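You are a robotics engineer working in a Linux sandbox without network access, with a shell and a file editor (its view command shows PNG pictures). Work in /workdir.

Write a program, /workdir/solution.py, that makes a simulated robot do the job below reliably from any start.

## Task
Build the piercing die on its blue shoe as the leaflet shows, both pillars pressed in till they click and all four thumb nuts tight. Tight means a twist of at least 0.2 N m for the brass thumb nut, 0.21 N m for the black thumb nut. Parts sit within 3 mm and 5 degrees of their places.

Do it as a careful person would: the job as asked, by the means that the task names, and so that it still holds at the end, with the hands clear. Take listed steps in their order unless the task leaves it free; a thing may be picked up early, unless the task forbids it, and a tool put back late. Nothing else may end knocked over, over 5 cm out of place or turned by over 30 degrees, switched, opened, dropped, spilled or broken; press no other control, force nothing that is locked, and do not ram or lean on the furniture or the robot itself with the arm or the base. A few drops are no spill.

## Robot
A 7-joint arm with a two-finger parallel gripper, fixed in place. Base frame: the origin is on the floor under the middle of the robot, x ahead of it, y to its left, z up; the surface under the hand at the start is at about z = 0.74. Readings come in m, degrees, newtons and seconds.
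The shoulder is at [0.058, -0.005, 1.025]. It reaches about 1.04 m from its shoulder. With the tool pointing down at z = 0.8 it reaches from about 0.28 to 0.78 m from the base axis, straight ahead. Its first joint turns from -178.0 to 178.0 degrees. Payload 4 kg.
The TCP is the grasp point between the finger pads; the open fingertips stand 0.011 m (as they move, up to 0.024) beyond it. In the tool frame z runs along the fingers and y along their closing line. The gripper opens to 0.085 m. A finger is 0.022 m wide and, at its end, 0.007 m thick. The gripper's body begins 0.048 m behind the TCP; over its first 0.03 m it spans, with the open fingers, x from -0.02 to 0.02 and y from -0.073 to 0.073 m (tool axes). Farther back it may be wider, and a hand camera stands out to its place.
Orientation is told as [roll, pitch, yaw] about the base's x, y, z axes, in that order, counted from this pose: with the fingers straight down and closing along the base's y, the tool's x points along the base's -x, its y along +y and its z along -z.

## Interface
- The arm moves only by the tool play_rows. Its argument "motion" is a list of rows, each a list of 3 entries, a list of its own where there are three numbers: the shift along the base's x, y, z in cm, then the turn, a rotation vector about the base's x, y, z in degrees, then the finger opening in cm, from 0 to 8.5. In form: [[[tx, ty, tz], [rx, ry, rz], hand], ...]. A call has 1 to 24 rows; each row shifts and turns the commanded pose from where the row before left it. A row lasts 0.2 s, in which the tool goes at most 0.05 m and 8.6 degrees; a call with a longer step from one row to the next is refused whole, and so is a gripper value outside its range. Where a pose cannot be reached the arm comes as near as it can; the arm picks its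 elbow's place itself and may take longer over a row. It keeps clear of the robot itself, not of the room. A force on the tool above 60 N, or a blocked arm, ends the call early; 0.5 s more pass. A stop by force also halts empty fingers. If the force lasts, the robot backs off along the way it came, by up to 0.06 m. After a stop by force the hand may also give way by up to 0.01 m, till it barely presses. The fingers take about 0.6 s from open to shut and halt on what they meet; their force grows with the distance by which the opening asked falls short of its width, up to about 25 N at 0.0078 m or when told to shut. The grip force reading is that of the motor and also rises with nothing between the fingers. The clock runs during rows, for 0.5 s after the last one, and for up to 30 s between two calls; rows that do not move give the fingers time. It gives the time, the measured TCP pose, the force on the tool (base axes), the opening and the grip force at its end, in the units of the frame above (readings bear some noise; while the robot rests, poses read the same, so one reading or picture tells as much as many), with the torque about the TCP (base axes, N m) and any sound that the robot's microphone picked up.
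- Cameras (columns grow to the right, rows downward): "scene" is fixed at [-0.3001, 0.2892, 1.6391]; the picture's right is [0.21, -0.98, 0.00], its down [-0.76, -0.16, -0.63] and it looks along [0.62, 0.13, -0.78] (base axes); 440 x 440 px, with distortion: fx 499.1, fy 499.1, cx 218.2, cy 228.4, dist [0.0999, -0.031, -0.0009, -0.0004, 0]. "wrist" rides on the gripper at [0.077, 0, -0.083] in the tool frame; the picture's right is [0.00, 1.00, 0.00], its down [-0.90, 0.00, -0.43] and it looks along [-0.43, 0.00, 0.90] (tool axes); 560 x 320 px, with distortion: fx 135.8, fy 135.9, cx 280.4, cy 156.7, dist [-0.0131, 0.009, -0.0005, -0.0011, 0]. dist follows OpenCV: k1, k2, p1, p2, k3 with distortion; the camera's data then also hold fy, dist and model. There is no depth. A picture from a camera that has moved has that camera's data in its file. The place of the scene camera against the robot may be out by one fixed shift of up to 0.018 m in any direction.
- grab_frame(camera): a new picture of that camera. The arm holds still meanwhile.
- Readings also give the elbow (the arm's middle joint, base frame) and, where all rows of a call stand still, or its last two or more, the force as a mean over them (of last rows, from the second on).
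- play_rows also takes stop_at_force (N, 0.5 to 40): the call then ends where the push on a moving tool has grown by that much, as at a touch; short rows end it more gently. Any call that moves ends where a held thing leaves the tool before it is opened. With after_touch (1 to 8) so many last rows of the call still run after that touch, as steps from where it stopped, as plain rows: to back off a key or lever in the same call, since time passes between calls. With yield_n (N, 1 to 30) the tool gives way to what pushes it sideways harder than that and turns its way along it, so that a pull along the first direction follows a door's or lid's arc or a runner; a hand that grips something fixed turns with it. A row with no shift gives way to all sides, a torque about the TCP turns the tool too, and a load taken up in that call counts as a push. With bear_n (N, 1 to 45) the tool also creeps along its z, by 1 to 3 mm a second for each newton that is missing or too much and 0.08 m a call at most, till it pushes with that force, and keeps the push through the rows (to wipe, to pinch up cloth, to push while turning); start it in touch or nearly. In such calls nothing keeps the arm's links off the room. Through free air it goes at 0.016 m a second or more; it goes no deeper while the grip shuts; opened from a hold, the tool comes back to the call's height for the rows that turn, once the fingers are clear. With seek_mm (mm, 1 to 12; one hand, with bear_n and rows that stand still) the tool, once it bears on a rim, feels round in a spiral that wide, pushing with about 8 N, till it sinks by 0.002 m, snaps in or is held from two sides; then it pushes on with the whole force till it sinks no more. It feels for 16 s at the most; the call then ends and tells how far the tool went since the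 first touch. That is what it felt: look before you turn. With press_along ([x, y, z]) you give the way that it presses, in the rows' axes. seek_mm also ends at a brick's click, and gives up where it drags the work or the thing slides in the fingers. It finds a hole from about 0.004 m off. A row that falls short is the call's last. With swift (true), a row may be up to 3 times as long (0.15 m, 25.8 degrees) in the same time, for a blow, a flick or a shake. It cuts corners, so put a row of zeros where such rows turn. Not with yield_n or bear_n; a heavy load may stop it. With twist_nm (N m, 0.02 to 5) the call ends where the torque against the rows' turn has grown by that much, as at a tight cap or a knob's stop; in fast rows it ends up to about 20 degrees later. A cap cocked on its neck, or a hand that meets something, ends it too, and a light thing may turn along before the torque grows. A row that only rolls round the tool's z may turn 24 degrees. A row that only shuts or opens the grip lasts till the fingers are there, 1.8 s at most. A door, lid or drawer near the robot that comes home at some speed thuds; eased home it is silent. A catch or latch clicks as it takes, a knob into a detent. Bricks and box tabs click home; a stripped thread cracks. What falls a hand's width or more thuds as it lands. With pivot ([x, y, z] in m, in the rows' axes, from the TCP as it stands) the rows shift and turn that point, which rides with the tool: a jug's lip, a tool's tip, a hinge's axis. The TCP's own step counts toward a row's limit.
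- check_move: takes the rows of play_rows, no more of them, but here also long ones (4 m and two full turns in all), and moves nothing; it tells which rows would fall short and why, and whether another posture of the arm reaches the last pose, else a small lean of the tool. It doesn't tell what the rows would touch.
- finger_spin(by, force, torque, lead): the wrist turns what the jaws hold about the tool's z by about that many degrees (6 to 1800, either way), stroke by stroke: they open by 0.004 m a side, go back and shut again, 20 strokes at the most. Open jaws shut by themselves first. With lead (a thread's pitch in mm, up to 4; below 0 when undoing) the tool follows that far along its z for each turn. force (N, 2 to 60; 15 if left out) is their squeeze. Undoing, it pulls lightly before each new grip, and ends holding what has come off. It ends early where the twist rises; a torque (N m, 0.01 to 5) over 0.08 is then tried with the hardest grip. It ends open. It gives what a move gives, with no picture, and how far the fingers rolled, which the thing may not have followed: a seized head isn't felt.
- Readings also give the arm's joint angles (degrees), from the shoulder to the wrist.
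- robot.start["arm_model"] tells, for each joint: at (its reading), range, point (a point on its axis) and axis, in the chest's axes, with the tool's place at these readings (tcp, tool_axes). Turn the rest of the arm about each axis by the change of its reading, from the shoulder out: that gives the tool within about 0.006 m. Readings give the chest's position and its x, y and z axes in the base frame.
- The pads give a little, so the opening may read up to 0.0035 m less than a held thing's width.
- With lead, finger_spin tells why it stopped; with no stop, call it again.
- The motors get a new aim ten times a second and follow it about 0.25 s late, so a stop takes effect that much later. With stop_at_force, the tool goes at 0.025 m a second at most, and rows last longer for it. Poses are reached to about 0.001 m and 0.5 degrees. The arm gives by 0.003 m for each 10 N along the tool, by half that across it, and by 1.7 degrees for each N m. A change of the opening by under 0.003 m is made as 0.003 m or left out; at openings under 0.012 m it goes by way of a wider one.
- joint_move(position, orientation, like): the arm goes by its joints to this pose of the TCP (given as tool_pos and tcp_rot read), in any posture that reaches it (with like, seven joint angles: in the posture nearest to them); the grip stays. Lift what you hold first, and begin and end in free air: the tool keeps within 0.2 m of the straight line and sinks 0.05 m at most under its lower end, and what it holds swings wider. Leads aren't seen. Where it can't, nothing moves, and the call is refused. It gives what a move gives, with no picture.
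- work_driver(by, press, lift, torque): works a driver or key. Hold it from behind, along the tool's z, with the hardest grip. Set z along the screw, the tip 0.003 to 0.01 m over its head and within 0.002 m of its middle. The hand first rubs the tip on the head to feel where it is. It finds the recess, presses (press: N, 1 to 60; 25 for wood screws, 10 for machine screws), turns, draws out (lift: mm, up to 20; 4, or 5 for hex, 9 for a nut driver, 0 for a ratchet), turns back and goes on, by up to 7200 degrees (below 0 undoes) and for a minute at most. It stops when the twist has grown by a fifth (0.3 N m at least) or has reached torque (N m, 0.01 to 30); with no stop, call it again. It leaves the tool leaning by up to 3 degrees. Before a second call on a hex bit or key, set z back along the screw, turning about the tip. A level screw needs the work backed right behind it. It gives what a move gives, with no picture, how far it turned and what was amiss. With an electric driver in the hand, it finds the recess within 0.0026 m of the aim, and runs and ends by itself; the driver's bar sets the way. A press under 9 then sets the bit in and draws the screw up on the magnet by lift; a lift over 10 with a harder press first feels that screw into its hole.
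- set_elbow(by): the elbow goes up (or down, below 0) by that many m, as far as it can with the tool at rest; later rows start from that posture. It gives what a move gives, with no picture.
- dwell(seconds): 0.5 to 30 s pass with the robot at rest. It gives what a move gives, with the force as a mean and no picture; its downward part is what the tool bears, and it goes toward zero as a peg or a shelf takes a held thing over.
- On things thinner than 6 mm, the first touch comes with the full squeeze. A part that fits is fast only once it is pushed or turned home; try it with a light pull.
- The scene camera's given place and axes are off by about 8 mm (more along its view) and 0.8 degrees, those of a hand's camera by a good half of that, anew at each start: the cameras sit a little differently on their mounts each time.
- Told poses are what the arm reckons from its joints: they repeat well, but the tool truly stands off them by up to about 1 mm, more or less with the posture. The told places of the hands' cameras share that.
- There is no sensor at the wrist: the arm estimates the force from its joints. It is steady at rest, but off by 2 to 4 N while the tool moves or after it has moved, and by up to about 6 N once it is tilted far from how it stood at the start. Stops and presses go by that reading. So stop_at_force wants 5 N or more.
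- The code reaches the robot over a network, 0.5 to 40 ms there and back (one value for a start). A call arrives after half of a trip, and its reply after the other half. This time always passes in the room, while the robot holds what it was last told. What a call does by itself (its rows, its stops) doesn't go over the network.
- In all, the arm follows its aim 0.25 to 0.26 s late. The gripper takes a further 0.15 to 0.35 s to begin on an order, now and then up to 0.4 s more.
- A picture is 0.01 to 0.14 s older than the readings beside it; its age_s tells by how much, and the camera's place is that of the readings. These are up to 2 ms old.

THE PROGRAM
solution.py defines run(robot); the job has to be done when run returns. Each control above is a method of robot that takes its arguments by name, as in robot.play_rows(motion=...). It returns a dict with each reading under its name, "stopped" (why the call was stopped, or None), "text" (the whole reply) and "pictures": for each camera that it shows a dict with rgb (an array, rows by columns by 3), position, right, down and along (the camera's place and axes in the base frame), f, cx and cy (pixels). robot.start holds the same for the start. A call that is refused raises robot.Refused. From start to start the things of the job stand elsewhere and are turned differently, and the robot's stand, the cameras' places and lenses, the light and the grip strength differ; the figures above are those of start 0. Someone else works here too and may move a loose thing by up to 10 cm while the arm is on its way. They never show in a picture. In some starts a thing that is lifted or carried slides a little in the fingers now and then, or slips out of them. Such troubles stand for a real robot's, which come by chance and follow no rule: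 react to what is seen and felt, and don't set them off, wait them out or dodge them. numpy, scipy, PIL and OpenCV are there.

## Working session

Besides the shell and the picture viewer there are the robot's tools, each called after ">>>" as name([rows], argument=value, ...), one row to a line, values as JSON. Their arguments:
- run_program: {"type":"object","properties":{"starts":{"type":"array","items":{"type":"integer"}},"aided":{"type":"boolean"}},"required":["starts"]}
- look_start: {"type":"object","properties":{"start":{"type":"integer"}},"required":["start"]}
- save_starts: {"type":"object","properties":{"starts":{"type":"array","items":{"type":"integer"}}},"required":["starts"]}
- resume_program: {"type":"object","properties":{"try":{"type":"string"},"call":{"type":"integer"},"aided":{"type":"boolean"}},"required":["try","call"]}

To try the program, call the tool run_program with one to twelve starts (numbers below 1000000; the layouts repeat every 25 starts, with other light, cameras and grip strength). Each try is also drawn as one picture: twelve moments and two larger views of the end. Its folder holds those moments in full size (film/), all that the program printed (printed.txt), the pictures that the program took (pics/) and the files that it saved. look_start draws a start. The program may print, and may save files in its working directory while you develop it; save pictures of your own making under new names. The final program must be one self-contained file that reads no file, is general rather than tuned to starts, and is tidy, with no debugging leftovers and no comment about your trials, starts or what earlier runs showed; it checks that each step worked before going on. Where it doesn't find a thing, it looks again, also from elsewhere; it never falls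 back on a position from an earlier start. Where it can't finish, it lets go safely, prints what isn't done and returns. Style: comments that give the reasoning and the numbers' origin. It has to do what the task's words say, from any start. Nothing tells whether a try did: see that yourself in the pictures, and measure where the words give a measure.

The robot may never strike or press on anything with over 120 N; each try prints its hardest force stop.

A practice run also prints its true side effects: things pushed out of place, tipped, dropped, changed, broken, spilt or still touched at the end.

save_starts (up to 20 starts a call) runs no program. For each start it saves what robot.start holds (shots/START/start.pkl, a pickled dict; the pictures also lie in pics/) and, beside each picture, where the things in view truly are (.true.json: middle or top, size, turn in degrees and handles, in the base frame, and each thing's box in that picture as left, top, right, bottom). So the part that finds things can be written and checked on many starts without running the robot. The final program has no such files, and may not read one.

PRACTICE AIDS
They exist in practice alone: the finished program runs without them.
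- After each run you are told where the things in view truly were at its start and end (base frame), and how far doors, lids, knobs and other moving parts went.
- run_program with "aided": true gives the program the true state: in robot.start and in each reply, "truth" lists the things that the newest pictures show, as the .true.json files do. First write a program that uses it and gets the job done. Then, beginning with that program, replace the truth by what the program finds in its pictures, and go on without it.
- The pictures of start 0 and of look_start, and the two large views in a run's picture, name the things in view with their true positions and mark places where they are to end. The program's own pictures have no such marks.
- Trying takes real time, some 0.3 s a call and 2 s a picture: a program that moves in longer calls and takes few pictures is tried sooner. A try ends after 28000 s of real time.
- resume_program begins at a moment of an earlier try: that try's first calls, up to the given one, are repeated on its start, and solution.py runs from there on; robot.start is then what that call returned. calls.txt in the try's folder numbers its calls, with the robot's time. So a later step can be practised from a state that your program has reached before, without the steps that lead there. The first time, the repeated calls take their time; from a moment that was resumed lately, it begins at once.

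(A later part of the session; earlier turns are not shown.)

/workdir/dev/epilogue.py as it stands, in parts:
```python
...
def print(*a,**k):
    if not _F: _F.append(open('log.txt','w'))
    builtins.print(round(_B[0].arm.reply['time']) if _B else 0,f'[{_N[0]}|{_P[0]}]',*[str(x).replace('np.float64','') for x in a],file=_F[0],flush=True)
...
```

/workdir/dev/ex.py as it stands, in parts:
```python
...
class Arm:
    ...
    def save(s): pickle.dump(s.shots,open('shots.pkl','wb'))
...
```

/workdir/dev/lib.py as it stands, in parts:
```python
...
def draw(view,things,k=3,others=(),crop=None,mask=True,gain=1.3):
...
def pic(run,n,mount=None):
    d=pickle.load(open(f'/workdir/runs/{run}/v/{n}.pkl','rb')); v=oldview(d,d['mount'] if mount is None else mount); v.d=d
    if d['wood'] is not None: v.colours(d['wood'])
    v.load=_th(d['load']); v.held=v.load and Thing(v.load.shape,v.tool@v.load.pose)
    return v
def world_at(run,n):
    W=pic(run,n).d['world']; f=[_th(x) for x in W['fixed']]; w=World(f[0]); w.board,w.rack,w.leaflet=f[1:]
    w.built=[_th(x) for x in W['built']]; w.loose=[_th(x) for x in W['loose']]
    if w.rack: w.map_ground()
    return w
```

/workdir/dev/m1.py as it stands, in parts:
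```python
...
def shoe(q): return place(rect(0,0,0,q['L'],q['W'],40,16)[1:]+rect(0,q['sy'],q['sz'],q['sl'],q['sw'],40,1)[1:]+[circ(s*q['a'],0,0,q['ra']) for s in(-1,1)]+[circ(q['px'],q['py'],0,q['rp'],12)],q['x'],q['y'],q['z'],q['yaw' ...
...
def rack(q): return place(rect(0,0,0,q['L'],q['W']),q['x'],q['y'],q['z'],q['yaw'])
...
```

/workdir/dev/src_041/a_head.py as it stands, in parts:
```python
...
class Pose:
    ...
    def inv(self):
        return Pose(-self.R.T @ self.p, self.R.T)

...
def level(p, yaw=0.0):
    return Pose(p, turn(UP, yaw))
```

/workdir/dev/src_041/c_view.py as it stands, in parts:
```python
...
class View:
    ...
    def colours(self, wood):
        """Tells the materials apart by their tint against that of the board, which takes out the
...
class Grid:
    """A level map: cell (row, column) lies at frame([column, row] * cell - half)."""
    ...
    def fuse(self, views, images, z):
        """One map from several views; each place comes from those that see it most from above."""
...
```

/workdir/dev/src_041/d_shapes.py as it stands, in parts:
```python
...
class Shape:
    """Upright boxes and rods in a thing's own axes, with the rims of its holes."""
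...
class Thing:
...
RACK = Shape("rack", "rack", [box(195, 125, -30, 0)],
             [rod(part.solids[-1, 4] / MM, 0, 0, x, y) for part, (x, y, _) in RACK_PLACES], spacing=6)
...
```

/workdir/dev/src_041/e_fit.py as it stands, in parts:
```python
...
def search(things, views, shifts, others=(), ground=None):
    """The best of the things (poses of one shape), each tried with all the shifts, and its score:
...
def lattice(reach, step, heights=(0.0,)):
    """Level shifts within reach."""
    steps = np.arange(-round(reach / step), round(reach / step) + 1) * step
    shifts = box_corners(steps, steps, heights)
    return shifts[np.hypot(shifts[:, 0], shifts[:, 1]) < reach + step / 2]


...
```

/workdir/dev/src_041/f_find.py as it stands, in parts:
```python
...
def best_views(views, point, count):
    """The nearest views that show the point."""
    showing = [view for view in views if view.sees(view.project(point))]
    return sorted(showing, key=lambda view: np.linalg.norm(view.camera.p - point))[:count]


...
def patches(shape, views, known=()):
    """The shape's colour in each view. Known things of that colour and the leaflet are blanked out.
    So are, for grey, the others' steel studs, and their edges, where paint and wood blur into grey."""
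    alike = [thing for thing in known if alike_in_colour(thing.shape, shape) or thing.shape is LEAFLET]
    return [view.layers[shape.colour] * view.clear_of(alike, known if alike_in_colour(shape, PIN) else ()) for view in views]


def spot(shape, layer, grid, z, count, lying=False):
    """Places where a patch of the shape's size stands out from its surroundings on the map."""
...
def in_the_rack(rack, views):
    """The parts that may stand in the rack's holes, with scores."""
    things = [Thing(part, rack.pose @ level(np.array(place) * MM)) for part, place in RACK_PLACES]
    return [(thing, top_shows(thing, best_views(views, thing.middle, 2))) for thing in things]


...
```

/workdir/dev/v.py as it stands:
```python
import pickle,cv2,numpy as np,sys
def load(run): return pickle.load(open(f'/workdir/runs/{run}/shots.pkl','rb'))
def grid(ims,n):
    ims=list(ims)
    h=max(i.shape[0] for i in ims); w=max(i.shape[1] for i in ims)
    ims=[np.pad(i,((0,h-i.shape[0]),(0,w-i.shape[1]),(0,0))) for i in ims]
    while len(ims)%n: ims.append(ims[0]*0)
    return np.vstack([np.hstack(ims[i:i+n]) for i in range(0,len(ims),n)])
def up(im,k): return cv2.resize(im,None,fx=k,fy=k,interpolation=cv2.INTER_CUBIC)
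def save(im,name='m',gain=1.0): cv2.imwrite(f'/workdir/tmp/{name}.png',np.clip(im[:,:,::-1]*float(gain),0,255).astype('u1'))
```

>>> run_program(starts=[98,99,100,101,102,103,104,105,106,107,108,109])

```text
start 98: the program ran to its end; ended at 1933 s after 972 calls; force stops 0; side effects: none; picture: runs/041_start98/film.png
truly, at the start (base frame, m): die spring middle [0.703, 0.154, 0.779], turned 86.0 degrees; die spring middle [0.692, 0.269, 0.779], turned -35.0 degrees; die block middle [0.244, 0.52, 0.76], turned -45.0 degrees; stripper plate middle [0.104, 0.513, 0.758], turned -152.0 degrees; punch holder middle [0.317, 0.291, 0.775], turned -31.0 degrees; shank plate middle [0.523, 0.124, 0.779], turned -68.0 degrees; stop pin middle [0.407, 0.576, 0.785], turned -45.0 degrees; die button middle [0.434, 0.17, 0.76], turned -73.0 degrees; piercing punch middle [0.258, 0.626, 0.785], turned -45.0 degrees; die button middle [0.581, 0.037, 0.76], turned -36.0 degrees; piercing punch middle [0.301, 0.583, 0.785], turned -45.0 degrees; die button middle [0.815, 0.213, 0.76], turned -142.0 degrees; piercing punch middle [0.343, 0.541, 0.785], turned -45.0 degrees; guide pillar middle [0.311, 0.672, 0.825], turned -45.0 degrees; guide pillar middle [0.361, 0.622, 0.825], turned -45.0 degrees; brass thumb nut middle [0.617, 0.17, 0.759], turned 118.0 degrees
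truly, at the end (base frame, m): die spring middle [0.421, 0.45, 0.807], turned 117.0 degrees; die spring middle [0.563, 0.308, 0.807], turned -36.0 degrees; die block middle [0.491, 0.379, 0.782], turned 135.0 degrees; stripper plate middle [0.491, 0.379, 0.796], turned 135.0 degrees; punch holder middle [0.491, 0.379, 0.857], turned -45.0 degrees; shank plate middle [0.491, 0.379, 0.88], turned -45.0 degrees; guide pillar middle [0.421, 0.449, 0.818], turned -89.0 degrees; guide pillar middle [0.562, 0.308, 0.818], turned -50.0 degrees; brass thumb nut middle [0.527, 0.343, 0.816], turned -104.0 degrees; brass thumb nut middle [0.456, 0.414, 0.816], turned -94.0 degrees; black thumb nut middle [0.456, 0.414, 0.886], turned -124.0 degrees; black thumb nut middle [0.527, 0.344, 0.886], turned 20.0 degrees; die parts board middle [0.456, 0.343, 0.761], turned -45.0 degrees; die shoe middle [0.492, 0.379, 0.781], turned -45.0 degrees
19 built

start 99: the program ran to its end; ended at 1744 s after 917 calls; force stops 0; side effects: none; picture: runs/041_start99/film.png
truly, at the start (base frame, m): die spring middle [0.822, 0.235, 0.779], turned 116.0 degrees; die spring middle [0.627, 0.372, 0.779], turned -156.0 degrees; die block middle [0.185, 0.602, 0.76], turned 138.0 degrees; stripper plate middle [0.147, 0.467, 0.758], turned 75.0 degrees; punch holder middle [0.378, 0.265, 0.775], turned -45.0 degrees; shank plate middle [0.561, 0.029, 0.779], turned -78.0 degrees; stop pin middle [0.407, 0.576, 0.785], turned -45.0 degrees; die button middle [0.546, 0.448, 0.76], turned 134.0 degrees; piercing punch middle [0.258, 0.626, 0.785], turned -45.0 degrees; die button middle [0.414, 0.343, 0.76], turned -159.0 degrees; piercing punch middle [0.301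, 0.583, 0.785], turned -45.0 degrees; die button middle [0.78, 0.142, 0.76], turned 66.0 degrees; piercing punch middle [0.343, 0.541, 0.785], turned -45.0 degrees; guide pillar middle [0.311, 0.672, 0.825], turned -45.0 degrees; guide pillar middle [0.361, 0.622, 0.825], turned -45.0 degrees; brass thumb nut middle [0.674, 0.349, 0.759], turned 72.0 degrees
truly, at the end (base frame, m): die spring middle [0.562, 0.307, 0.807], turned -133.0 degrees; die spring middle [0.421, 0.449, 0.807], turned -135.0 degrees; die block middle [0.492, 0.378, 0.782], turned -45.0 degrees; stripper plate middle [0.492, 0.378, 0.796], turned -45.0 degrees; punch holder middle [0.491, 0.378, 0.857], turned -45.0 degrees; shank plate middle [0.492, 0.379, 0.88], turned -45.0 degrees; guide pillar middle [0.562, 0.307, 0.818], turned -91.0 degrees; guide pillar middle [0.421, 0.449, 0.818], turned -60.0 degrees; brass thumb nut middle [0.527, 0.343, 0.816], turned 76.0 degrees; brass thumb nut middle [0.456, 0.414, 0.816], turned 50.0 degrees; black thumb nut middle [0.456, 0.414, 0.886], turned 131.0 degrees; black thumb nut middle [0.526, 0.343, 0.886], turned -103.0 degrees; die parts board middle [0.456, 0.343, 0.761], turned -45.0 degrees; die shoe middle [0.491, 0.378, 0.781], turned -45.0 degrees
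19 built

start 100: the program ran to its end; ended at 2083 s after 1061 calls; force stops 0; side effects: none; picture: runs/041_start100/film.png
truly, at the start (base frame, m): die spring middle [0.554, 0.414, 0.779], turned 138.0 degrees; die spring middle [0.662, 0.174, 0.779], turned 73.0 degrees; die block middle [0.09, 0.631, 0.76], turned -66.0 degrees; stripper plate middle [0.073, 0.524, 0.758], turned -54.0 degrees; punch holder middle [0.252, 0.308, 0.775], turned -55.0 degrees; shank plate middle [0.48, 0.197, 0.779], turned 15.0 degrees; stop pin middle [0.301, 0.612, 0.785], turned -45.0 degrees; die button middle [0.561, 0.298, 0.76], turned -166.0 degrees; piercing punch middle [0.152, 0.661, 0.785], turned -45.0 degrees; die button middle [0.304, 0.352, 0.76], turned -65.0 degrees; piercing punch middle [0.194, 0.619, 0.785], turned -45.0 degrees; die button middle [0.699, 0.276, 0.76], turned 59.0 degrees; piercing punch middle [0.237, 0.576, 0.785], turned -45.0 degrees; guide pillar middle [0.205, 0.707, 0.825], turned -45.0 degrees; guide pillar middle [0.255, 0.658, 0.825], turned -45.0 degrees; brass thumb nut middle [0.556, 0.062, 0.759], turned 163.0 degrees
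truly, at the end (base frame, m): die spring middle [0.315, 0.485, 0.807], turned 155.0 degrees; die spring middle [0.456, 0.344, 0.807], turned 101.0 degrees; die block middle [0.386, 0.414, 0.782], turned -45.0 degrees; stripper plate middle [0.386, 0.414, 0.796], turned -45.0 degrees; punch holder middle [0.385, 0.414, 0.857], turned -45.0 degrees; shank plate middle [0.385, 0.414, 0.88], turned -45.0 degrees; guide pillar middle [0.456, 0.343, 0.818], turned -83.0 degrees; guide pillar middle [0.315, 0.485, 0.818], turned -30.0 degrees; black thumb nut middle [0.42, 0.379, 0.886], turned 15.0 degrees; black thumb nut middle [0.35, 0.45, 0.886], turned 167.0 degrees; die shoe middle [0.385, 0.414, 0.781], turned -45.0 degrees; die parts board middle [0.35, 0.378, 0.761], turned -45.0 degrees
19 built

start 101: the program ran to its end; ended at 1064 s after 596 calls; force stops 0; side effects: none; picture: runs/041_start101/film.png
truly, at the start (base frame, m): die spring middle [0.426, 0.242, 0.779], turned -126.0 degrees; die spring middle [0.67, 0.293, 0.779], turned -33.0 degrees; die block middle [0.134, 0.525, 0.76], turned -77.0 degrees; stripper plate middle [0.045, 0.461, 0.758], turned -64.0 degrees; punch holder middle [0.274, 0.274, 0.775], turned 121.0 degrees; shank plate middle [0.441, 0.1, 0.779], turned 121.0 degrees; stop pin middle [0.301, 0.612, 0.785], turned -45.0 degrees; die button middle [0.54, 0.409, 0.76], turned -73.0 degrees; piercing punch middle [0.152, 0.661, 0.785], turned -45.0 degrees; die button middle [0.712, 0.209, 0.76], turned -10.0 degrees; piercing punch middle [0.194, 0.619, 0.785], turned -45.0 degrees; die button middle [0.571, 0.186, 0.76], turned 168.0 degrees; piercing punch middle [0.237, 0.576, 0.785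], turned -45.0 degrees; guide pillar middle [0.205, 0.707, 0.825], turned -45.0 degrees; guide pillar middle [0.255, 0.658, 0.825], turned -45.0 degrees; brass thumb nut middle [0.529, 0.048, 0.759], turned 93.0 degrees
truly, at the end (base frame, m): die spring middle [0.315, 0.484, 0.807], turned -96.0 degrees; die spring middle [0.457, 0.343, 0.807], turned -18.0 degrees; die block middle [0.385, 0.414, 0.782], turned -45.0 degrees; stripper plate middle [0.385, 0.414, 0.796], turned -45.0 degrees; punch holder middle [0.385, 0.413, 0.857], turned 135.0 degrees; shank plate middle [0.386, 0.413, 0.88], turned -45.0 degrees; guide pillar middle [0.315, 0.484, 0.818], turned -61.0 degrees; guide pillar middle [0.456, 0.343, 0.818], turned -76.0 degrees; black thumb nut middle [0.421, 0.378, 0.886], turned 52.0 degrees; black thumb nut middle [0.35, 0.448, 0.886], turned 97.0 degrees; die shoe middle [0.385, 0.414, 0.781], turned -45.0 degrees; die parts board middle [0.35, 0.378, 0.761], turned -45.0 degrees
19 built

start 102: the program ran to its end; ended at 7714 s after 2535 calls; force stops 0; side effects: none; picture: runs/041_start102/film.png
truly, at the start (base frame, m): die spring middle [0.583, 0.143, 0.779], turned 48.0 degrees; die spring middle [0.813, 0.314, 0.755], turned -50.0 degrees; die block middle [0.165, 0.491, 0.76], turned 4.0 degrees; stripper plate middle [0.203, 0.669, 0.755], turned 67.0 degrees; punch holder middle [0.411, 0.315, 0.775], turned 134.0 degrees; shank plate middle [0.569, 0.067, 0.779], turned -45.0 degrees; stop pin middle [0.407, 0.576, 0.785], turned -45.0 degrees; die button middle [0.347, 0.25, 0.76], turned -167.0 degrees; piercing punch middle [0.258, 0.626, 0.785], turned -45.0 degrees; die button middle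 [0.467, 0.116, 0.76], turned -127.0 degrees; piercing punch middle [0.301, 0.583, 0.785], turned -45.0 degrees; die button middle [0.678, 0.344, 0.76], turned 1.0 degrees; piercing punch middle [0.343, 0.541, 0.785], turned -45.0 degrees; guide pillar middle [0.311, 0.672, 0.825], turned -45.0 degrees; guide pillar middle [0.361, 0.622, 0.825], turned -45.0 degrees; brass thumb nut middle [0.658, 0.389, 0.759], turned 153.0 degrees
truly, at the end (base frame, m): die spring middle [0.563, 0.308, 0.807], turned -117.0 degrees; die spring middle [0.422, 0.449, 0.807], turned -85.0 degrees; die block middle [0.491, 0.379, 0.782], turned 135.0 degrees; stripper plate middle [0.491, 0.379, 0.796], turned -45.0 degrees; punch holder middle [0.427, 0.326, 0.784], turned 135.0 degrees; shank plate middle [0.569, 0.067, 0.779], turned -45.0 degrees; stop pin middle [0.407, 0.576, 0.785], turned -45.0 degrees; piercing punch middle [0.275, 0.654, 0.787], turned -31.0 degrees; piercing punch middle [0.3, 0.583, 0.785], turned -45.0 degrees; piercing punch middle [0.343, 0.541, 0.785], turned -45.0 degrees; guide pillar middle [0.562, 0.308, 0.818], turned -80.0 degrees; guide pillar middle [0.421, 0.449, 0.818], turned -83.0 degrees; brass thumb nut middle [0.527, 0.343, 0.816], turned 81.0 degrees; brass thumb nut middle [0.456, 0.414, 0.816], turned -166.0 degrees; black thumb nut middle [0.556, 0.438, 0.759], turned 58.0 degrees; black thumb nut middle [0.795, 0.204, 0.759], turned -49.0 degrees
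FAILED stop pin stop pin: the fingers have no room to take it
FAILED punch holder punch holder: injected
12 built

start 103: the program ran to its end; ended at 1437 s after 723 calls; force stops 0; side effects: none; picture: runs/041_start103/film.png
truly, at the start (base frame, m): die spring middle [0.501, -0.261, 0.779], turned -38.0 degrees; die spring middle [0.609, -0.225, 0.779], turned 43.0 degrees; die block middle [0.347, 0.221, 0.76], turned -164.0 degrees; stripper plate middle [0.329, 0.131, 0.758], turned -4.0 degrees; punch holder middle [0.355, -0.08, 0.775], turned -90.0 degrees; shank plate middle [0.35, -0.355, 0.779], turned -90.0 degrees; stop pin middle [0.595, 0.12, 0.785], turned -90.0 degrees; die button middle [0.611, -0.087, 0.76], turned 102.0 degrees; piercing punch middle [0.525, 0.26, 0.785], turned -90.0 degrees; die button middle [0.648, -0.163, 0.76], turned 127.0 degrees; piercing punch middle [0.525, 0.2, 0.785], turned -90.0 degrees; die button middle [0.352, -0.227, 0.76], turned -72.0 degrees; piercing punch middle [0.525, 0.14, 0.785], turned -90.0 degrees; guide pillar middle [0.595, 0.255, 0.825], turned -90.0 degrees; guide pillar middle [0.595, 0.185, 0.825], turned -90.0 degrees; brass thumb nut middle [0.305, -0.243, 0.759], turned 9.0 degrees
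truly, at the end (base frame, m): die spring middle [0.428, -0.213, 0.779], turned -39.0 degrees; die spring middle [0.609, -0.225, 0.779], turned 43.0 degrees; die block middle [0.515, -0.081, 0.782], turned 90.0 degrees; stripper plate middle [0.515, -0.08, 0.796], turned -90.0 degrees; punch holder middle [0.355, -0.08, 0.775], turned -90.0 degrees; shank plate middle [0.35, -0.355, 0.779], turned -90.0 degrees; stop pin middle [0.547, -0.08, 0.777], turned -150.0 degrees; piercing punch middle [0.525, 0.26, 0.785], turned -90.0 degrees; piercing punch middle [0.525, 0.2, 0.785], turned -90.0 degrees; piercing punch middle [0.525, 0.14, 0.785], turned -90.0 degrees; guide pillar middle [0.515, 0.02, 0.818], turned -120.0 degrees; guide pillar middle [0.67, -0.087, 0.753], turned -20.0 degrees; brass thumb nut middle [0.515, -0.03, 0.816], turned -93.0 degrees; brass thumb nut middle [0.515, -0.13, 0.816], turned -46.0 degrees; black thumb nut middle [0.474, -0.392, 0.759], turned 151.0 degrees; black thumb nut middle [0.604, -0.302, 0.759], turned -123.0 degrees
FAILED guide pillar guide pillar: the fingers have no room to take it
9 built

start 104: the program ran to its end; ended at 1647 s after 870 calls; force stops 0; side effects: none; picture: runs/041_start104/film.png
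truly, at the start (base frame, m): die spring middle [0.628, -0.123, 0.779], turned 90.0 degrees; die spring middle [0.627, -0.247, 0.779], turned 17.0 degrees; die block middle [0.369, 0.084, 0.76], turned 84.0 degrees; stripper plate middle [0.33, 0.221, 0.758], turned -160.0 degrees; punch holder middle [0.385, -0.2, 0.775], turned 75.0 degrees; shank plate middle [0.35, -0.405, 0.779], turned -90.0 degrees; stop pin middle [0.595, 0.07, 0.785], turned -90.0 degrees; die button middle [0.512, -0.282, 0.76], turned -13.0 degrees; piercing punch middle [0.525, 0.21, 0.785], turned -90.0 degrees; die button middle [0.545, -0.401, 0.76], turned -45.0 degrees; piercing punch middle [0.525, 0.15, 0.785], turned -90.0 degrees; die button middle [0.458, -0.366, 0.76], turned -127.0 degrees; piercing punch middle [0.525, 0.09, 0.785], turned -90.0 degrees; guide pillar middle [0.595, 0.205, 0.825], turned -90.0 degrees; guide pillar middle [0.595, 0.135, 0.825], turned -90.0 degrees; brass thumb nut middle [0.281, -0.421, 0.759], turned -69.0 degrees
truly, at the end (base frame, m): die spring middle [0.515, -0.029, 0.807], turned 107.0 degrees; die spring middle [0.515, -0.23, 0.807], turned 17.0 degrees; die block middle [0.515, -0.129, 0.782], turned -90.0 degrees; stripper plate middle [0.515, -0.13, 0.796], turned 90.0 degrees; punch holder middle [0.515, -0.129, 0.857], turned 90.0 degrees; shank plate middle [0.515, -0.129, 0.88], turned -90.0 degrees; guide pillar middle [0.515, -0.23, 0.818], turned -134.0 degrees; guide pillar middle [0.515, -0.03, 0.818], turned -104.0 degrees; black thumb nut middle [0.515, -0.179, 0.886], turned 109.0 degrees; black thumb nut middle [0.515, -0.079, 0.886], turned 146.0 degrees; die parts board middle [0.465, -0.13, 0.761], turned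 -90.0 degrees; die shoe middle [0.515, -0.13, 0.781], turned -90.0 degrees
19 built

start 105: the program ran to its end; ended at 203 s after 64 calls; force stops 0; side effects: none; picture: runs/041_start105/film.png
truly, at the start (base frame, m): die spring middle [0.571, -0.398, 0.779], turned -76.0 degrees; die spring middle [0.367, -0.294, 0.779], turned -71.0 degrees; die block middle [0.408, 0.087, 0.76], turned -2.0 degrees; stripper plate middle [0.369, 0.2, 0.758], turned -91.0 degrees; punch holder middle [0.348, -0.14, 0.775], turned 87.0 degrees; shank plate middle [0.35, -0.405, 0.779], turned -90.0 degrees; stop pin middle [0.595, 0.07, 0.785], turned -90.0 degrees; die button middle [0.464, -0.372, 0.76], turned -126.0 degrees; piercing punch middle [0.525, 0.21, 0.785], turned -90.0 degrees; die button middle [0.586, -0.446, 0.76], turned 126.0 degrees; piercing punch middle [0.525, 0.15, 0.785], turned -90.0 degrees; die button middle [0.667, -0.372, 0.748], turned 87.0 degrees; piercing punch middle [0.525, 0.09, 0.785], turned -90.0 degrees; guide pillar middle [0.595, 0.205, 0.825], turned -90.0 degrees; guide pillar middle [0.595, 0.135, 0.825], turned -90.0 degrees; brass thumb nut middle [0.629, -0.31, 0.759], turned -112.0 degrees
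truly, at the end (base frame, m): die spring middle [0.571, -0.398, 0.779], turned -76.0 degrees; die spring middle [0.367, -0.294, 0.779], turned -71.0 degrees; die block middle [0.408, 0.087, 0.76], turned -2.0 degrees; stripper plate middle [0.369, 0.2, 0.758], turned -91.0 degrees; punch holder middle [0.348, -0.14, 0.775], turned 87.0 degrees; shank plate middle [0.35, -0.405, 0.779], turned -90.0 degrees; stop pin middle [0.595, 0.07, 0.785], turned -90.0 degrees; die button middle [0.464, -0.372, 0.76], turned -126.0 degrees; piercing punch middle [0.525, 0.21, 0.785], turned -90.0 degrees; die button middle [0.586, -0.446, 0.76], turned 126.0 degrees; piercing punch middle [0.525, 0.15, 0.785], turned -90.0 degrees; die button middle [0.667, -0.372, 0.748], turned 87.0 degrees; piercing punch middle [0.525, 0.09, 0.785], turned -90.0 degrees; guide pillar middle [0.595, 0.205, 0.825], turned -90.0 degrees; guide pillar middle [0.595, 0.136, 0.825], turned -89.0 degrees; brass thumb nut middle [0.629, -0.31, 0.759], turned -112.0 degrees
0 built

start 106: the program ran to its end; ended at 2060 s after 1040 calls; force stops 0; side effects: none; picture: runs/041_start106/film.png
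truly, at the start (base frame, m): die spring middle [0.464, -0.49, 0.779], turned -124.0 degrees; die spring middle [0.689, -0.408, 0.755], turned 89.0 degrees; die block middle [0.463, 0.085, 0.76], turned 80.0 degrees; stripper plate middle [0.521, 0.268, 0.758], turned -165.0 degrees; punch holder middle [0.355, -0.083, 0.775], turned -76.0 degrees; shank plate middle [0.291, -0.403, 0.779], turned -85.0 degrees; stop pin middle [0.595, 0.07, 0.785], turned -90.0 degrees; die button middle [0.518, -0.381, 0.76], turned -143.0 degrees; piercing punch middle [0.525, 0.21, 0.785], turned -90.0 degrees; die button middle [0.613, -0.193, 0.76], turned -41.0 degrees; piercing punch middle [0.525, 0.15, 0.785], turned -90.0 degrees; die button middle [0.365, -0.447, 0.76], turned 37.0 degrees; piercing punch middle [0.525, 0.09, 0.785], turned -90.0 degrees; guide pillar middle [0.595, 0.205, 0.825], turned -90.0 degrees; guide pillar middle [0.595, 0.135, 0.825], turned -90.0 degrees; brass thumb nut middle [0.301, -0.236, 0.759], turned 9.0 degrees
truly, at the end (base frame, m): die spring middle [0.515, -0.03, 0.807], turned -78.0 degrees; die spring middle [0.515, -0.23, 0.807], turned 47.0 degrees; die block middle [0.515, -0.129, 0.782], turned 90.0 degrees; stripper plate middle [0.515, -0.13, 0.796], turned 90.0 degrees; punch holder middle [0.515, -0.129, 0.857], turned 90.0 degrees; shank plate middle [0.515, -0.129, 0.88], turned 90.0 degrees; guide pillar middle [0.515, -0.03, 0.818], turned -133.0 degrees; guide pillar middle [0.515, -0.23, 0.818], turned 14.0 degrees; black thumb nut middle [0.515, -0.179, 0.886], turned -38.0 degrees; black thumb nut middle [0.515, -0.079, 0.886], turned -78.0 degrees; die parts board middle [0.465, -0.129, 0.761], turned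 -90.0 degrees; die shoe middle [0.515, -0.13, 0.781], turned -90.0 degrees
19 built

start 107: the program ran to its end; ended at 3599 s after 1680 calls; force stops 0; side effects: none; picture: runs/041_start107/film.png
truly, at the start (base frame, m): die spring middle [0.768, 0.288, 0.779], turned 156.0 degrees; die spring middle [0.585, 0.418, 0.779], turned -97.0 degrees; die block middle [0.059, 0.601, 0.76], turned 74.0 degrees; stripper plate middle [0.117, 0.444, 0.758], turned -63.0 degrees; punch holder middle [0.308, 0.336, 0.775], turned -45.0 degrees; shank plate middle [0.523, 0.099, 0.779], turned 138.0 degrees; stop pin middle [0.336, 0.647, 0.785], turned -45.0 degrees; die button middle [0.272, 0.464, 0.76], turned -19.0 degrees; piercing punch middle [0.187, 0.696, 0.785], turned -45.0 degrees; die button middle [0.438, 0.315, 0.76], turned 167.0 degrees; piercing punch middle [0.23, 0.654, 0.785], turned -45.0 degrees; die button middle [0.524, 0.265, 0.76], turned 32.0 degrees; piercing punch middle [0.272, 0.612, 0.785], turned -45.0 degrees; guide pillar middle [0.24, 0.742, 0.825], turned -45.0 degrees; guide pillar middle [0.29, 0.693, 0.825], turned -45.0 degrees; brass thumb nut middle [0.45, 0.204, 0.759], turned 156.0 degrees
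truly, at the end (base frame, m): die spring middle [0.491, 0.379, 0.807], turned -172.0 degrees; die spring middle [0.35, 0.521, 0.807], turned -83.0 degrees; die block middle [0.421, 0.45, 0.782], turned 135.0 degrees; stripper plate middle [0.421, 0.449, 0.796], turned -45.0 degrees; punch holder middle [0.421, 0.45, 0.857], turned -45.0 degrees; shank plate middle [0.421, 0.45, 0.88], turned -45.0 degrees; piercing punch middle [0.425, 0.674, 0.745], turned -127.0 degrees; guide pillar middle [0.492, 0.379, 0.818], turned -76.0 degrees; guide pillar middle [0.35, 0.52, 0.818], turned -45.0 degrees; brass thumb nut middle [0.385, 0.485, 0.816], turned 43.0 degrees; black thumb nut middle [0.385, 0.485, 0.886], turned 26.0 degrees; black thumb nut middle [0.456, 0.414, 0.886], turned 157.0 degrees; die parts board middle [0.385, 0.414, 0.761], turned -45.0 degrees; die shoe middle [0.421, 0.449, 0.781], turned -45.0 degrees
FAILED piercing punch no piercing punch is to be seen
19 built

start 108: the program ran to its end; ended at 1710 s after 894 calls; force stops 0; side effects: none; picture: runs/041_start108/film.png
truly, at the start (base frame, m): die spring middle [0.559, -0.28, 0.779], turned 19.0 degrees; die spring middle [0.641, -0.232, 0.779], turned -3.0 degrees; die block middle [0.347, 0.25, 0.76], turned 175.0 degrees; stripper plate middle [0.44, 0.367, 0.758], turned 5.0 degrees; punch holder middle [0.332, 0.061, 0.775], turned 94.0 degrees; shank plate middle [0.384, -0.317, 0.779], turned 100.0 degrees; stop pin middle [0.595, 0.17, 0.785], turned -90.0 degrees; die button middle [0.664, -0.332, 0.748], turned 90.0 degrees; piercing punch middle [0.525, 0.31, 0.785], turned -90.0 degrees; die button middle [0.528, -0.224, 0.76], turned -175.0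 degrees; piercing punch middle [0.525, 0.25, 0.785], turned -90.0 degrees; die button middle [0.413, -0.079, 0.76], turned -90.0 degrees; piercing punch middle [0.525, 0.19, 0.785], turned -90.0 degrees; guide pillar middle [0.595, 0.305, 0.825], turned -90.0 degrees; guide pillar middle [0.595, 0.235, 0.825], turned -90.0 degrees; brass thumb nut middle [0.459, 0.127, 0.759], turned 129.0 degrees
truly, at the end (base frame, m): die spring middle [0.516, -0.13, 0.807], turned 27.0 degrees; die spring middle [0.516, 0.07, 0.807], turned 14.0 degrees; die block middle [0.516, -0.03, 0.782], turned 90.0 degrees; stripper plate middle [0.515, -0.03, 0.796], turned -90.0 degrees; punch holder middle [0.516, -0.029, 0.857], turned -90.0 degrees; shank plate middle [0.516, -0.03, 0.88], turned 90.0 degrees; guide pillar middle [0.515, 0.07, 0.818], turned -117.0 degrees; guide pillar middle [0.515, -0.13, 0.818], turned -117.0 degrees; black thumb nut middle [0.516, 0.021, 0.886], turned -94.0 degrees; black thumb nut middle [0.515, -0.079, 0.886], turned -41.0 degrees; die shoe middle [0.515, -0.03, 0.781], turned -90.0 degrees; die parts board middle [0.465, -0.03, 0.761], turned -90.0 degrees
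19 built

start 109: the program ran to its end; ended at 8751 s after 3358 calls; force stops 0; side effects: none; picture: runs/041_start109/film.png
truly, at the start (base frame, m): die spring middle [0.565, -0.477, 0.779], turned -22.0 degrees; die spring middle [0.64, -0.141, 0.779], turned -76.0 degrees; die block middle [0.431, 0.072, 0.76], turned 17.0 degrees; stripper plate middle [0.324, 0.184, 0.758], turned -146.0 degrees; punch holder middle [0.355, -0.13, 0.775], turned -90.0 degrees; shank plate middle [0.397, -0.412, 0.779], turned -26.0 degrees; stop pin middle [0.595, 0.07, 0.785], turned -90.0 degrees; die button middle [0.495, -0.437, 0.76], turned 106.0 degrees; piercing punch middle [0.525, 0.21, 0.785], turned -90.0 degrees; die button middle [0.402, -0.331, 0.76], turned -165.0 degrees; piercing punch middle [0.525, 0.15, 0.785], turned -90.0 degrees; die button middle [0.398, -0.497, 0.76], turned -27.0 degrees; piercing punch middle [0.525, 0.09, 0.785], turned -90.0 degrees; guide pillar middle [0.595, 0.205, 0.825], turned -90.0 degrees; guide pillar middle [0.595, 0.135, 0.825], turned -90.0 degrees; brass thumb nut middle [0.497, -0.478, 0.759], turned 110.0 degrees
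truly, at the end (base frame, m): die spring middle [0.514, -0.229, 0.807], turned -10.0 degrees; die spring middle [0.515, -0.029, 0.807], turned -62.0 degrees; die block middle [0.515, -0.13, 0.782], turned -90.0 degrees; stripper plate middle [0.515, -0.13, 0.796], turned 90.0 degrees; punch holder middle [0.515, -0.129, 0.857], turned 90.0 degrees; shank plate middle [0.515, -0.13, 0.88], turned -90.0 degrees; stop pin middle [0.595, 0.07, 0.785], turned -90.0 degrees; piercing punch middle [0.525, 0.15, 0.785], turned -90.0 degrees; piercing punch middle [0.525, 0.09, 0.785], turned -90.0 degrees; guide pillar middle [0.515, -0.23, 0.818], turned -134.0 degrees; guide pillar middle [0.515, -0.03, 0.818], turned -101.0 degrees; black thumb nut middle [0.515, -0.079, 0.886], turned 174.0 degrees; black thumb nut middle [0.515, -0.179, 0.886], turned 22.0 degrees; die parts board middle [0.465, -0.13, 0.761], turned -90.0 degrees; die shoe middle [0.515, -0.13, 0.781], turned -90.0 degrees
FAILED stop pin stop pin: the fingers have no room to take it
FAILED piercing punch no piercing punch is to be seen
FAILED piercing punch piercing punch: the fingers did not close on it squarely
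19 built
```

```bash
cd /workdir; for s in 105 102 109; do echo "--- $s"; head -14 runs/041_start$s/log.txt | cut -c1-170; done; cat runs/041_start105/printed.txt | tail -3
```

```text
--- 105
119 [43|16] study brass thumb nut -> ('brass thumb nut', (0.55), array([331.8, 144.6, -22.6]), (53.0), 97)
139 [50|19] study die button -> ('die button', (0.5), array([241.7, 152.5, -25.8]), (87.6), -90)
160 [58|22] study stop pin -> ('stop pin', (0.17), array([-339.6,    5. ,   24.9]), (15.4), 92)
195 [60|22] Stopped: the arm was held up. Not fitted: stop pin, die block, die button, die button, die button, stripper plate, brass thumb nut, brass thumb nut, guide pil
203 [64|22] END
--- 102
112 [40|16] study stripper plate -> ('stripper plate', (0.52), array([-410. ,    1.5,  -18.8]), (9.5), 164)
135 [49|19] study brass thumb nut -> ('brass thumb nut', (0.6), array([110. , 124.8, -15. ]), (0.0), 111)
154 [57|22] study die spring -> ('die spring', (0.61), array([273.6, 182. , -18.7]), (89.5), 85)
173 [65|25] study guide pillar -> ('guide pillar', (0.29), array([-335. ,   79.9,   51.5]), (0.0), -115)
224 [74|28] study stop pin -> ('stop pin', (0.28), array([273.4, 153.1, -21.2]), (106.3), -90)
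276 [83|31] study piercing punch -> ('piercing punch', (0.26), array([281. , 137.1, -20.4]), (90.1), 0)
324 [91|34] study stop pin -> ('piercing punch', (0.22), array([-338.5,    5.1,   10.5]), (7.9), 110)
371 [99|37] study stop pin -> ('stop pin', (0.25), array([-260. ,   90.7,   13.6]), (88.7), -69)
413 [106|40] study stop pin -> ('stop pin', (0.24), array([-329.2,   73.4,   16.6]), (69.9), 217)
462 [114|43] study guide pillar -> ('stop pin', (0.27), array([-327.5,   81.6,   -0.6]), (23.9), -90)
503 [121|46] study guide pillar -> ('stop pin', (0.32), array([-339.9,   10. ,   25. ]), (0.9), -83)
503 [121|46] == 0 stop pin 0.0
503 [121|46] plan stop pin 0.0 0.0 lean 1 0 wrist -6 3
540 [124|47] take [0.6 0.5 0. ] joints [ 68.  56. -12.  48.  10.  76. -11.]
--- 109
117 [43|16] study die spring -> ('die spring', (0.64), array([ 11.1, 125.3,   5.5]), (0.0), 30)
134 [50|19] study brass thumb nut -> ('brass thumb nut', (0.58), array([ 338.5, -245.6,  -21. ]), (88.3), 269)
152 [57|22] study stop pin -> ('guide pillar', (0.39), array([-335.2,   81.7,   51. ]), (1.5), 152)
174 [65|25] study stop pin -> ('stop pin', (0.31), array([231.8, 207.1, -24. ]), (124.2), 260)
201 [73|28] study piercing punch -> ('piercing punch', (0.23), array([404.1,  44.8, -20.5]), (89.1), -86)
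226 [81|31] study piercing punch -> ('piercing punch', (0.2), array([-347.6,   69.2,   41.4]), (156.7), -3)
253 [90|34] study piercing punch -> ('piercing punch', (0.29), array([-340.9,   11.3,   11. ]), (2.9), -21)
274 [98|37] study piercing punch -> ('piercing punch', (0.18), array([-228.5,   32.5,   27.4]), (62.1), -71)
274 [98|37] == 0 stop pin 0.0
274 [98|37] rake stop pin [232. 207. -24.] [  6. -29.   0.]
300 [104|37] TROUBLE it is no longer where it was
382 [133|48] study stop pin -> ('piercing punch', (0.26), array([-336.8,    7.2,   11.4]), (6.6), 130)
436 [142|51] study piercing punch -> ('stop pin', (0.23), array([410.1,  40.2,  -2.6]), (30.4), 8)
487 [151|54] study piercing punch -> ('piercing punch', (0.23), array([423.2, -21.5, -40.6]), (90.3), -83)
0 built
```

```bash
cd /workdir/dev; cat > t55.py <<'EOF'
from lib import *
ims=[]
for s in sys.argv[1:]:
    r=f'041_start{s}'; w=world_at(r,14); d=pic(r,14).d
    V=[pic(r,k,d['mount']).colours(d['wood']) for k in range(5,13)]
    rel=w.shoe.pose.inv()@w.rack.pose
    print(s,(rel.p*1000).round(1),round(rel.yaw,1),[(t.shape.name[:7],round(float(sc),2)) for t,sc in in_the_rack(w.rack,V)], 'wood',np.round(d['wood'],2))
    near=best_views(V,w.rack.pose.p,3)
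    ims+=[draw(v,[w.rack]+[t for t,_ in in_the_rack(w.rack,V)],2,crop=(w.rack.pose.p,100)) for v in near]
save(grid(ims,3))
EOF
python3 t55.py 102 105 109; python3 t55.py 98 99 100 101 103 104 106 107 108 >/tmp/o; cat /tmp/o; python3 t55.py 102 105 109 > /dev/null
```

```text
102 [-222.6   47.6    8. ] 0.4 [('stop pi', 0.0), ('guide p', 0.3), ('guide p', 0.01), ('piercin', 0.5), ('piercin', 0.09), ('piercin', 0.0)] wood [0.18 0.34 4.59]
105 [-224.3   47.3    8. ] 0.5 [('stop pi', 0.0), ('guide p', 0.05), ('guide p', 0.0), ('piercin', 0.49), ('piercin', 0.0), ('piercin', 0.0)] wood [0.21 0.39 5.05]
109 [-229.2   47.4    8. ] -0.0 [('stop pi', 0.0), ('guide p', 0.43), ('guide p', 0.13), ('piercin', 0.04), ('piercin', 0.2), ('piercin', 0.0)] wood [0.24 0.42 4.81]
98 [-272.9   47.3    8. ] 0.0 [('stop pi', 0.74), ('guide p', 0.88), ('guide p', 0.74), ('piercin', 0.76), ('piercin', 0.76), ('piercin', 0.69)] wood [0.2  0.34 4.59]
99 [-272.6   47.     8. ] 0.3 [('stop pi', 0.91), ('guide p', 0.95), ('guide p', 0.76), ('piercin', 0.89), ('piercin', 0.89), ('piercin', 0.99)] wood [0.17 0.32 4.45]
100 [-272.9   47.5    8. ] 0.1 [('stop pi', 0.79), ('guide p', 0.94), ('guide p', 0.84), ('piercin', 0.82), ('piercin', 0.9), ('piercin', 0.92)] wood [0.19 0.33 4.63]
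101 [-272.3   47.6    8. ] 0.0 [('stop pi', 0.91), ('guide p', 0.99), ('guide p', 0.97), ('piercin', 0.93), ('piercin', 0.85), ('piercin', 0.93)] wood [0.25 0.44 4.67]
103 [-272.4   47.5    8. ] 0.1 [('stop pi', 0.89), ('guide p', 0.93), ('guide p', 0.83), ('piercin', 0.84), ('piercin', 0.79), ('piercin', 0.92)] wood [0.25 0.39 4.7 ]
104 [-272.9   47.4    8. ] 0.2 [('stop pi', 0.91), ('guide p', 1.0), ('guide p', 0.97), ('piercin', 0.91), ('piercin', 0.93), ('piercin', 0.92)] wood [0.28 0.43 4.64]
106 [-272.8   47.8    8. ] 0.0 [('stop pi', 0.88), ('guide p', 0.91), ('guide p', 0.84), ('piercin', 0.92), ('piercin', 0.78), ('piercin', 0.92)] wood [0.23 0.37 4.7 ]
107 [-272.1   47.4    8. ] 0.3 [('stop pi', 0.74), ('guide p', 0.9), ('guide p', 0.66), ('piercin', 0.81), ('piercin', 0.72), ('piercin', 0.72)] wood [0.2  0.37 4.81]
108 [-272.3   47.2    8. ] 0.2 [('stop pi', 0.93), ('guide p', 0.96), ('guide p', 0.89), ('piercin', 0.83), ('piercin', 0.82), ('piercin', 0.99)] wood [0.21 0.4  4.92]
```

View /workdir/tmp/m.png

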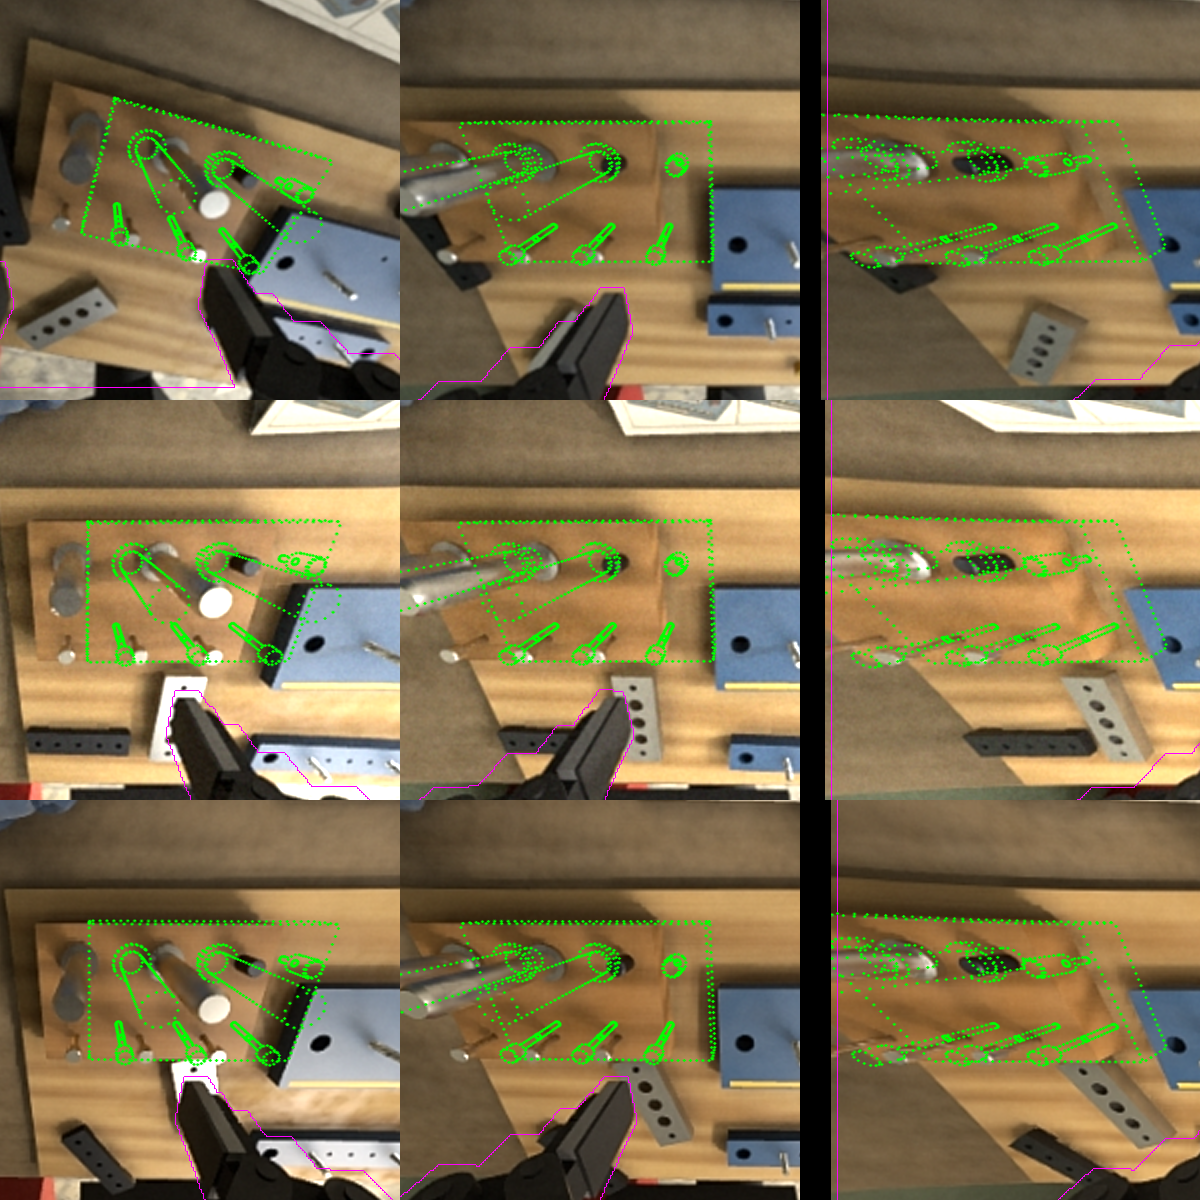

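```bash
cd /workdir/dev; grep -n "def colours" -A32 src/c_view.py; grep -n "def best_matches" -A28 src/*.py | cut -d- -f3-; cat > t56.py <<'EOF'
from lib import *
ims=[]
for s in sys.argv[1:]:
    r=f'041_start{s}'; w=world_at(r,14); d=pic(r,14).d
    views=[pic(r,k,d['mount']).colours(d['wood']) for k in range(5,13)]
    board,shoe=w.board,w.shoe
    grid_, z = Grid(board.pose, (0.42, 0.2), 0.002), board.pose.p[2] + RACK.size[2]
    slab = Shape("slab", "rack", RACK.solids, spacing=6)
    m=grid_.fuse(views, patches(slab, views), z); ims.append(cv2.cvtColor(np.uint8(np.clip(m[::-1],0,1)*255),cv2.COLOR_GRAY2RGB))
    for rough in spot(slab,m,grid_,z,3):
        near=best_views(views,rough.p,3); rel=shoe.pose.inv()@rough
        out=[]
        for reach in (.014,.07):
            found,score=search([Thing(slab, rough @ level((0, 0, 0), yaw)) for yaw in np.arange(-4.5, 5, 1.5)], near, lattice(reach, 0.002 if reach<.02 else .003), [shoe])
            out+=[(shoe.pose.inv()(found.pose.p)*1000).round()[:2],round(float(score),2)]
        print(s,(rel.p*1000).round()[:2],round(rel.yaw),out)
save(grid(ims,2))
EOF
python3 t56.py 102 105 109 98 103 107
```

```text
110:    def colours(self, wood):
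111-        """Tells the materials apart by their tint against that of the board, which takes out the
112-        camera's colour cast. The two ratios differ from the board's by about: table -0.06 -0.11,
113-        rack 0.07 0.03, steel -0.18 -0.3, black -0.21 -0.39, blue -0.4 -0.57, brass 0 0.3, red 0.7 -0.2."""
114-        red, yellow, light = np.moveaxis(self.tint - wood, -1, 0)
115-        pale = -(red + yellow)
116-        blue = ramp(pale, 0.72, 0.85)
117-        grey = ramp(pale, 0.28, 0.4) * (1 - blue)
118-        # Round steel mostly mirrors the wood, and is only a little paler than the wood round it.
119-        around = cv2.medianBlur(np.clip(100 * (pale + 1), 0, 255).astype(np.uint8), 25) / 100 - 1
120-        self.layers = {"red": ramp(red, 0.25, 0.45), "brass": ramp(yellow - 0.5 * red, 0.08, 0.22), "blue": blue,
121-                       "grey": grey, "black": grey * (0.6 + 0.4 * ramp(-light, 0.15, 0.4)),
122-                       "steel": np.maximum(grey, ramp(pale - around, 0.07, 0.18) * (around < 0.25) * (1 - blue)),
123-                       "board": ramp(-pale, -0.12, -0.06), "rack": ramp(red, 0.02, 0.06) * ramp(-red, -0.3, -0.2)}
124-        return self
125-
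126-    def clear_of(self, things, outlined=()):
127-        """1 where none of the things is in the picture, nor an edge or a rod of the outlined ones."""
128-        clear = np.ones(self.rgb.shape[:2], np.uint8)
129-        for thing in {*things, *outlined}:
130-            for solid in thing.shape.solids:
131-                points = thing.pose(np.vstack([rim_of(solid, z) for z in np.linspace(*solid[5:], 5)]))
132-                points = points[(points - self.camera.p) @ self.camera.axis > 0.01]
133-                if len(points) and (thing in things or solid[4]):
134-                    cv2.fillConvexPoly(clear, cv2.convexHull(self.project(points).round().astype(np.int32)), 0)
135-        for thing in outlined:
136-            points, tangents, visible = thing.shape.outline(thing.pose.inv()(self.camera.p)[None])
137-            dashes = thing.pose(points[0, :, None] + tangents[:, None] * [[-0.5], [0.5]] * thing.shape.spacing)
138-            dashes = dashes[visible[0] & np.all((dashes - self.camera.p) @ self.camera.axis > 0.02, 1)]
139-            cv2.polylines(clear, self.project(dashes).round().astype(np.int32), False, 0, 2)
140-        return cv2.erode(clear, np.ones((3, 3), np.uint8))
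141-
142-    def sees(self, pixels):
src/c_view.py:190:def best_matches(grid, z, layer, paint, reach, yaws, count=1):
    """Slides a pattern over a map. paint(x, y) gives its weights in the thing's own axes, out to
    reach. Returns the poses and scores of the best matches that lie apart from each other."""
    steps = np.arange(-int(reach / grid.cell), int(reach / grid.cell) + 1) * grid.cell
    u, v = np.meshgrid(steps, steps)
    best, turns, matches = np.full(layer.shape, -np.inf, np.float32), np.zeros(layer.shape), []
    for yaw in yaws:
        c, s, _ = bearing(yaw)
        pattern = paint(c * u + s * v, c * v - s * u).astype(np.float32)
        scores = cv2.filter2D(layer, -1, pattern, borderType=cv2.BORDER_CONSTANT)
        turns[scores > best] = yaw
        best = np.maximum(best, scores)
    for _ in range(count):
        _, score, _, cell = cv2.minMaxLoc(best)
        matches.append((level(grid.at(cell, z), grid.frame.yaw + turns[cell[::-1]]), score))
        cv2.circle(best, cell, int(np.clip(0.5 * reach, 0.012, 0.03) / grid.cell), -1.0, -1)
    return matches


def mean_over(mask):
    return mask / max(mask.sum(), 1)


def inside(x, y, length, width, margin=0.0):
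    return (np.abs(x) < length / 2 + margin) & (np.abs(y) < width / 2 + margin)
102 [-230.   50.] 0 [array([-225.,   49.]), 0.32, array([-274.,   48.]), 0.41]
102 [-270.   50.] 0 [array([-272.,   47.]), 0.44, array([-272.,   48.]), 0.44]
102 [-302.   50.] 0 [array([-292.,   49.]), 0.34, array([-274.,   48.]), 0.43]
105 [-230.   50.] 0 [array([-226.,   48.]), 0.34, array([-272.,   47.]), 0.41]
105 [-268.   50.] 0 [array([-272.,   48.]), 0.46, array([-274.,   47.]), 0.44]
105 [-300.   50.] 0 [array([-292.,   48.]), 0.36, array([-273.,   47.]), 0.45]
109 [-229.   50.] 0 [array([-231.,   48.]), 0.34, array([-274.,   47.]), 0.42]
109 [-267.   50.] 0 [array([-273.,   48.]), 0.44, array([-273.,   47.]), 0.43]
109 [-297.   52.] 0 [array([-283.,   48.]), 0.35, array([-273.,   49.]), 0.42]
98 [-270.   50.] 0 [array([-271.,   48.]), 0.42, array([-272.,   48.]), 0.42]
98 [-230.   50.] 0 [array([-228.,   48.]), 0.33, array([-274.,   48.]), 0.39]
98 [-302.   50.] 0 [array([-292.,   48.]), 0.34, array([-274.,   48.]), 0.42]
103 [-270.   52.] 0 [array([-272.,   48.]), 0.41, array([-273.,   49.]), 0.41]
103 [-238.   52.] 0 [array([-232.,   48.]), 0.3, array([-274.,   49.]), 0.39]
103 [-302.   52.] 0 [array([-292.,   48.]), 0.31, array([-272.,   49.]), 0.41]
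107 [-270.   50.] 0 [array([-273.,   47.]), 0.41, array([-272.,   48.]), 0.42]
107 [-238.   50.] 0 [array([-242.,   48.]), 0.29, array([-274.,   48.]), 0.39]
107 [-302.   50.] 0 [array([-292.,   48.]), 0.29, array([-274.,   48.]), 0.4]
```

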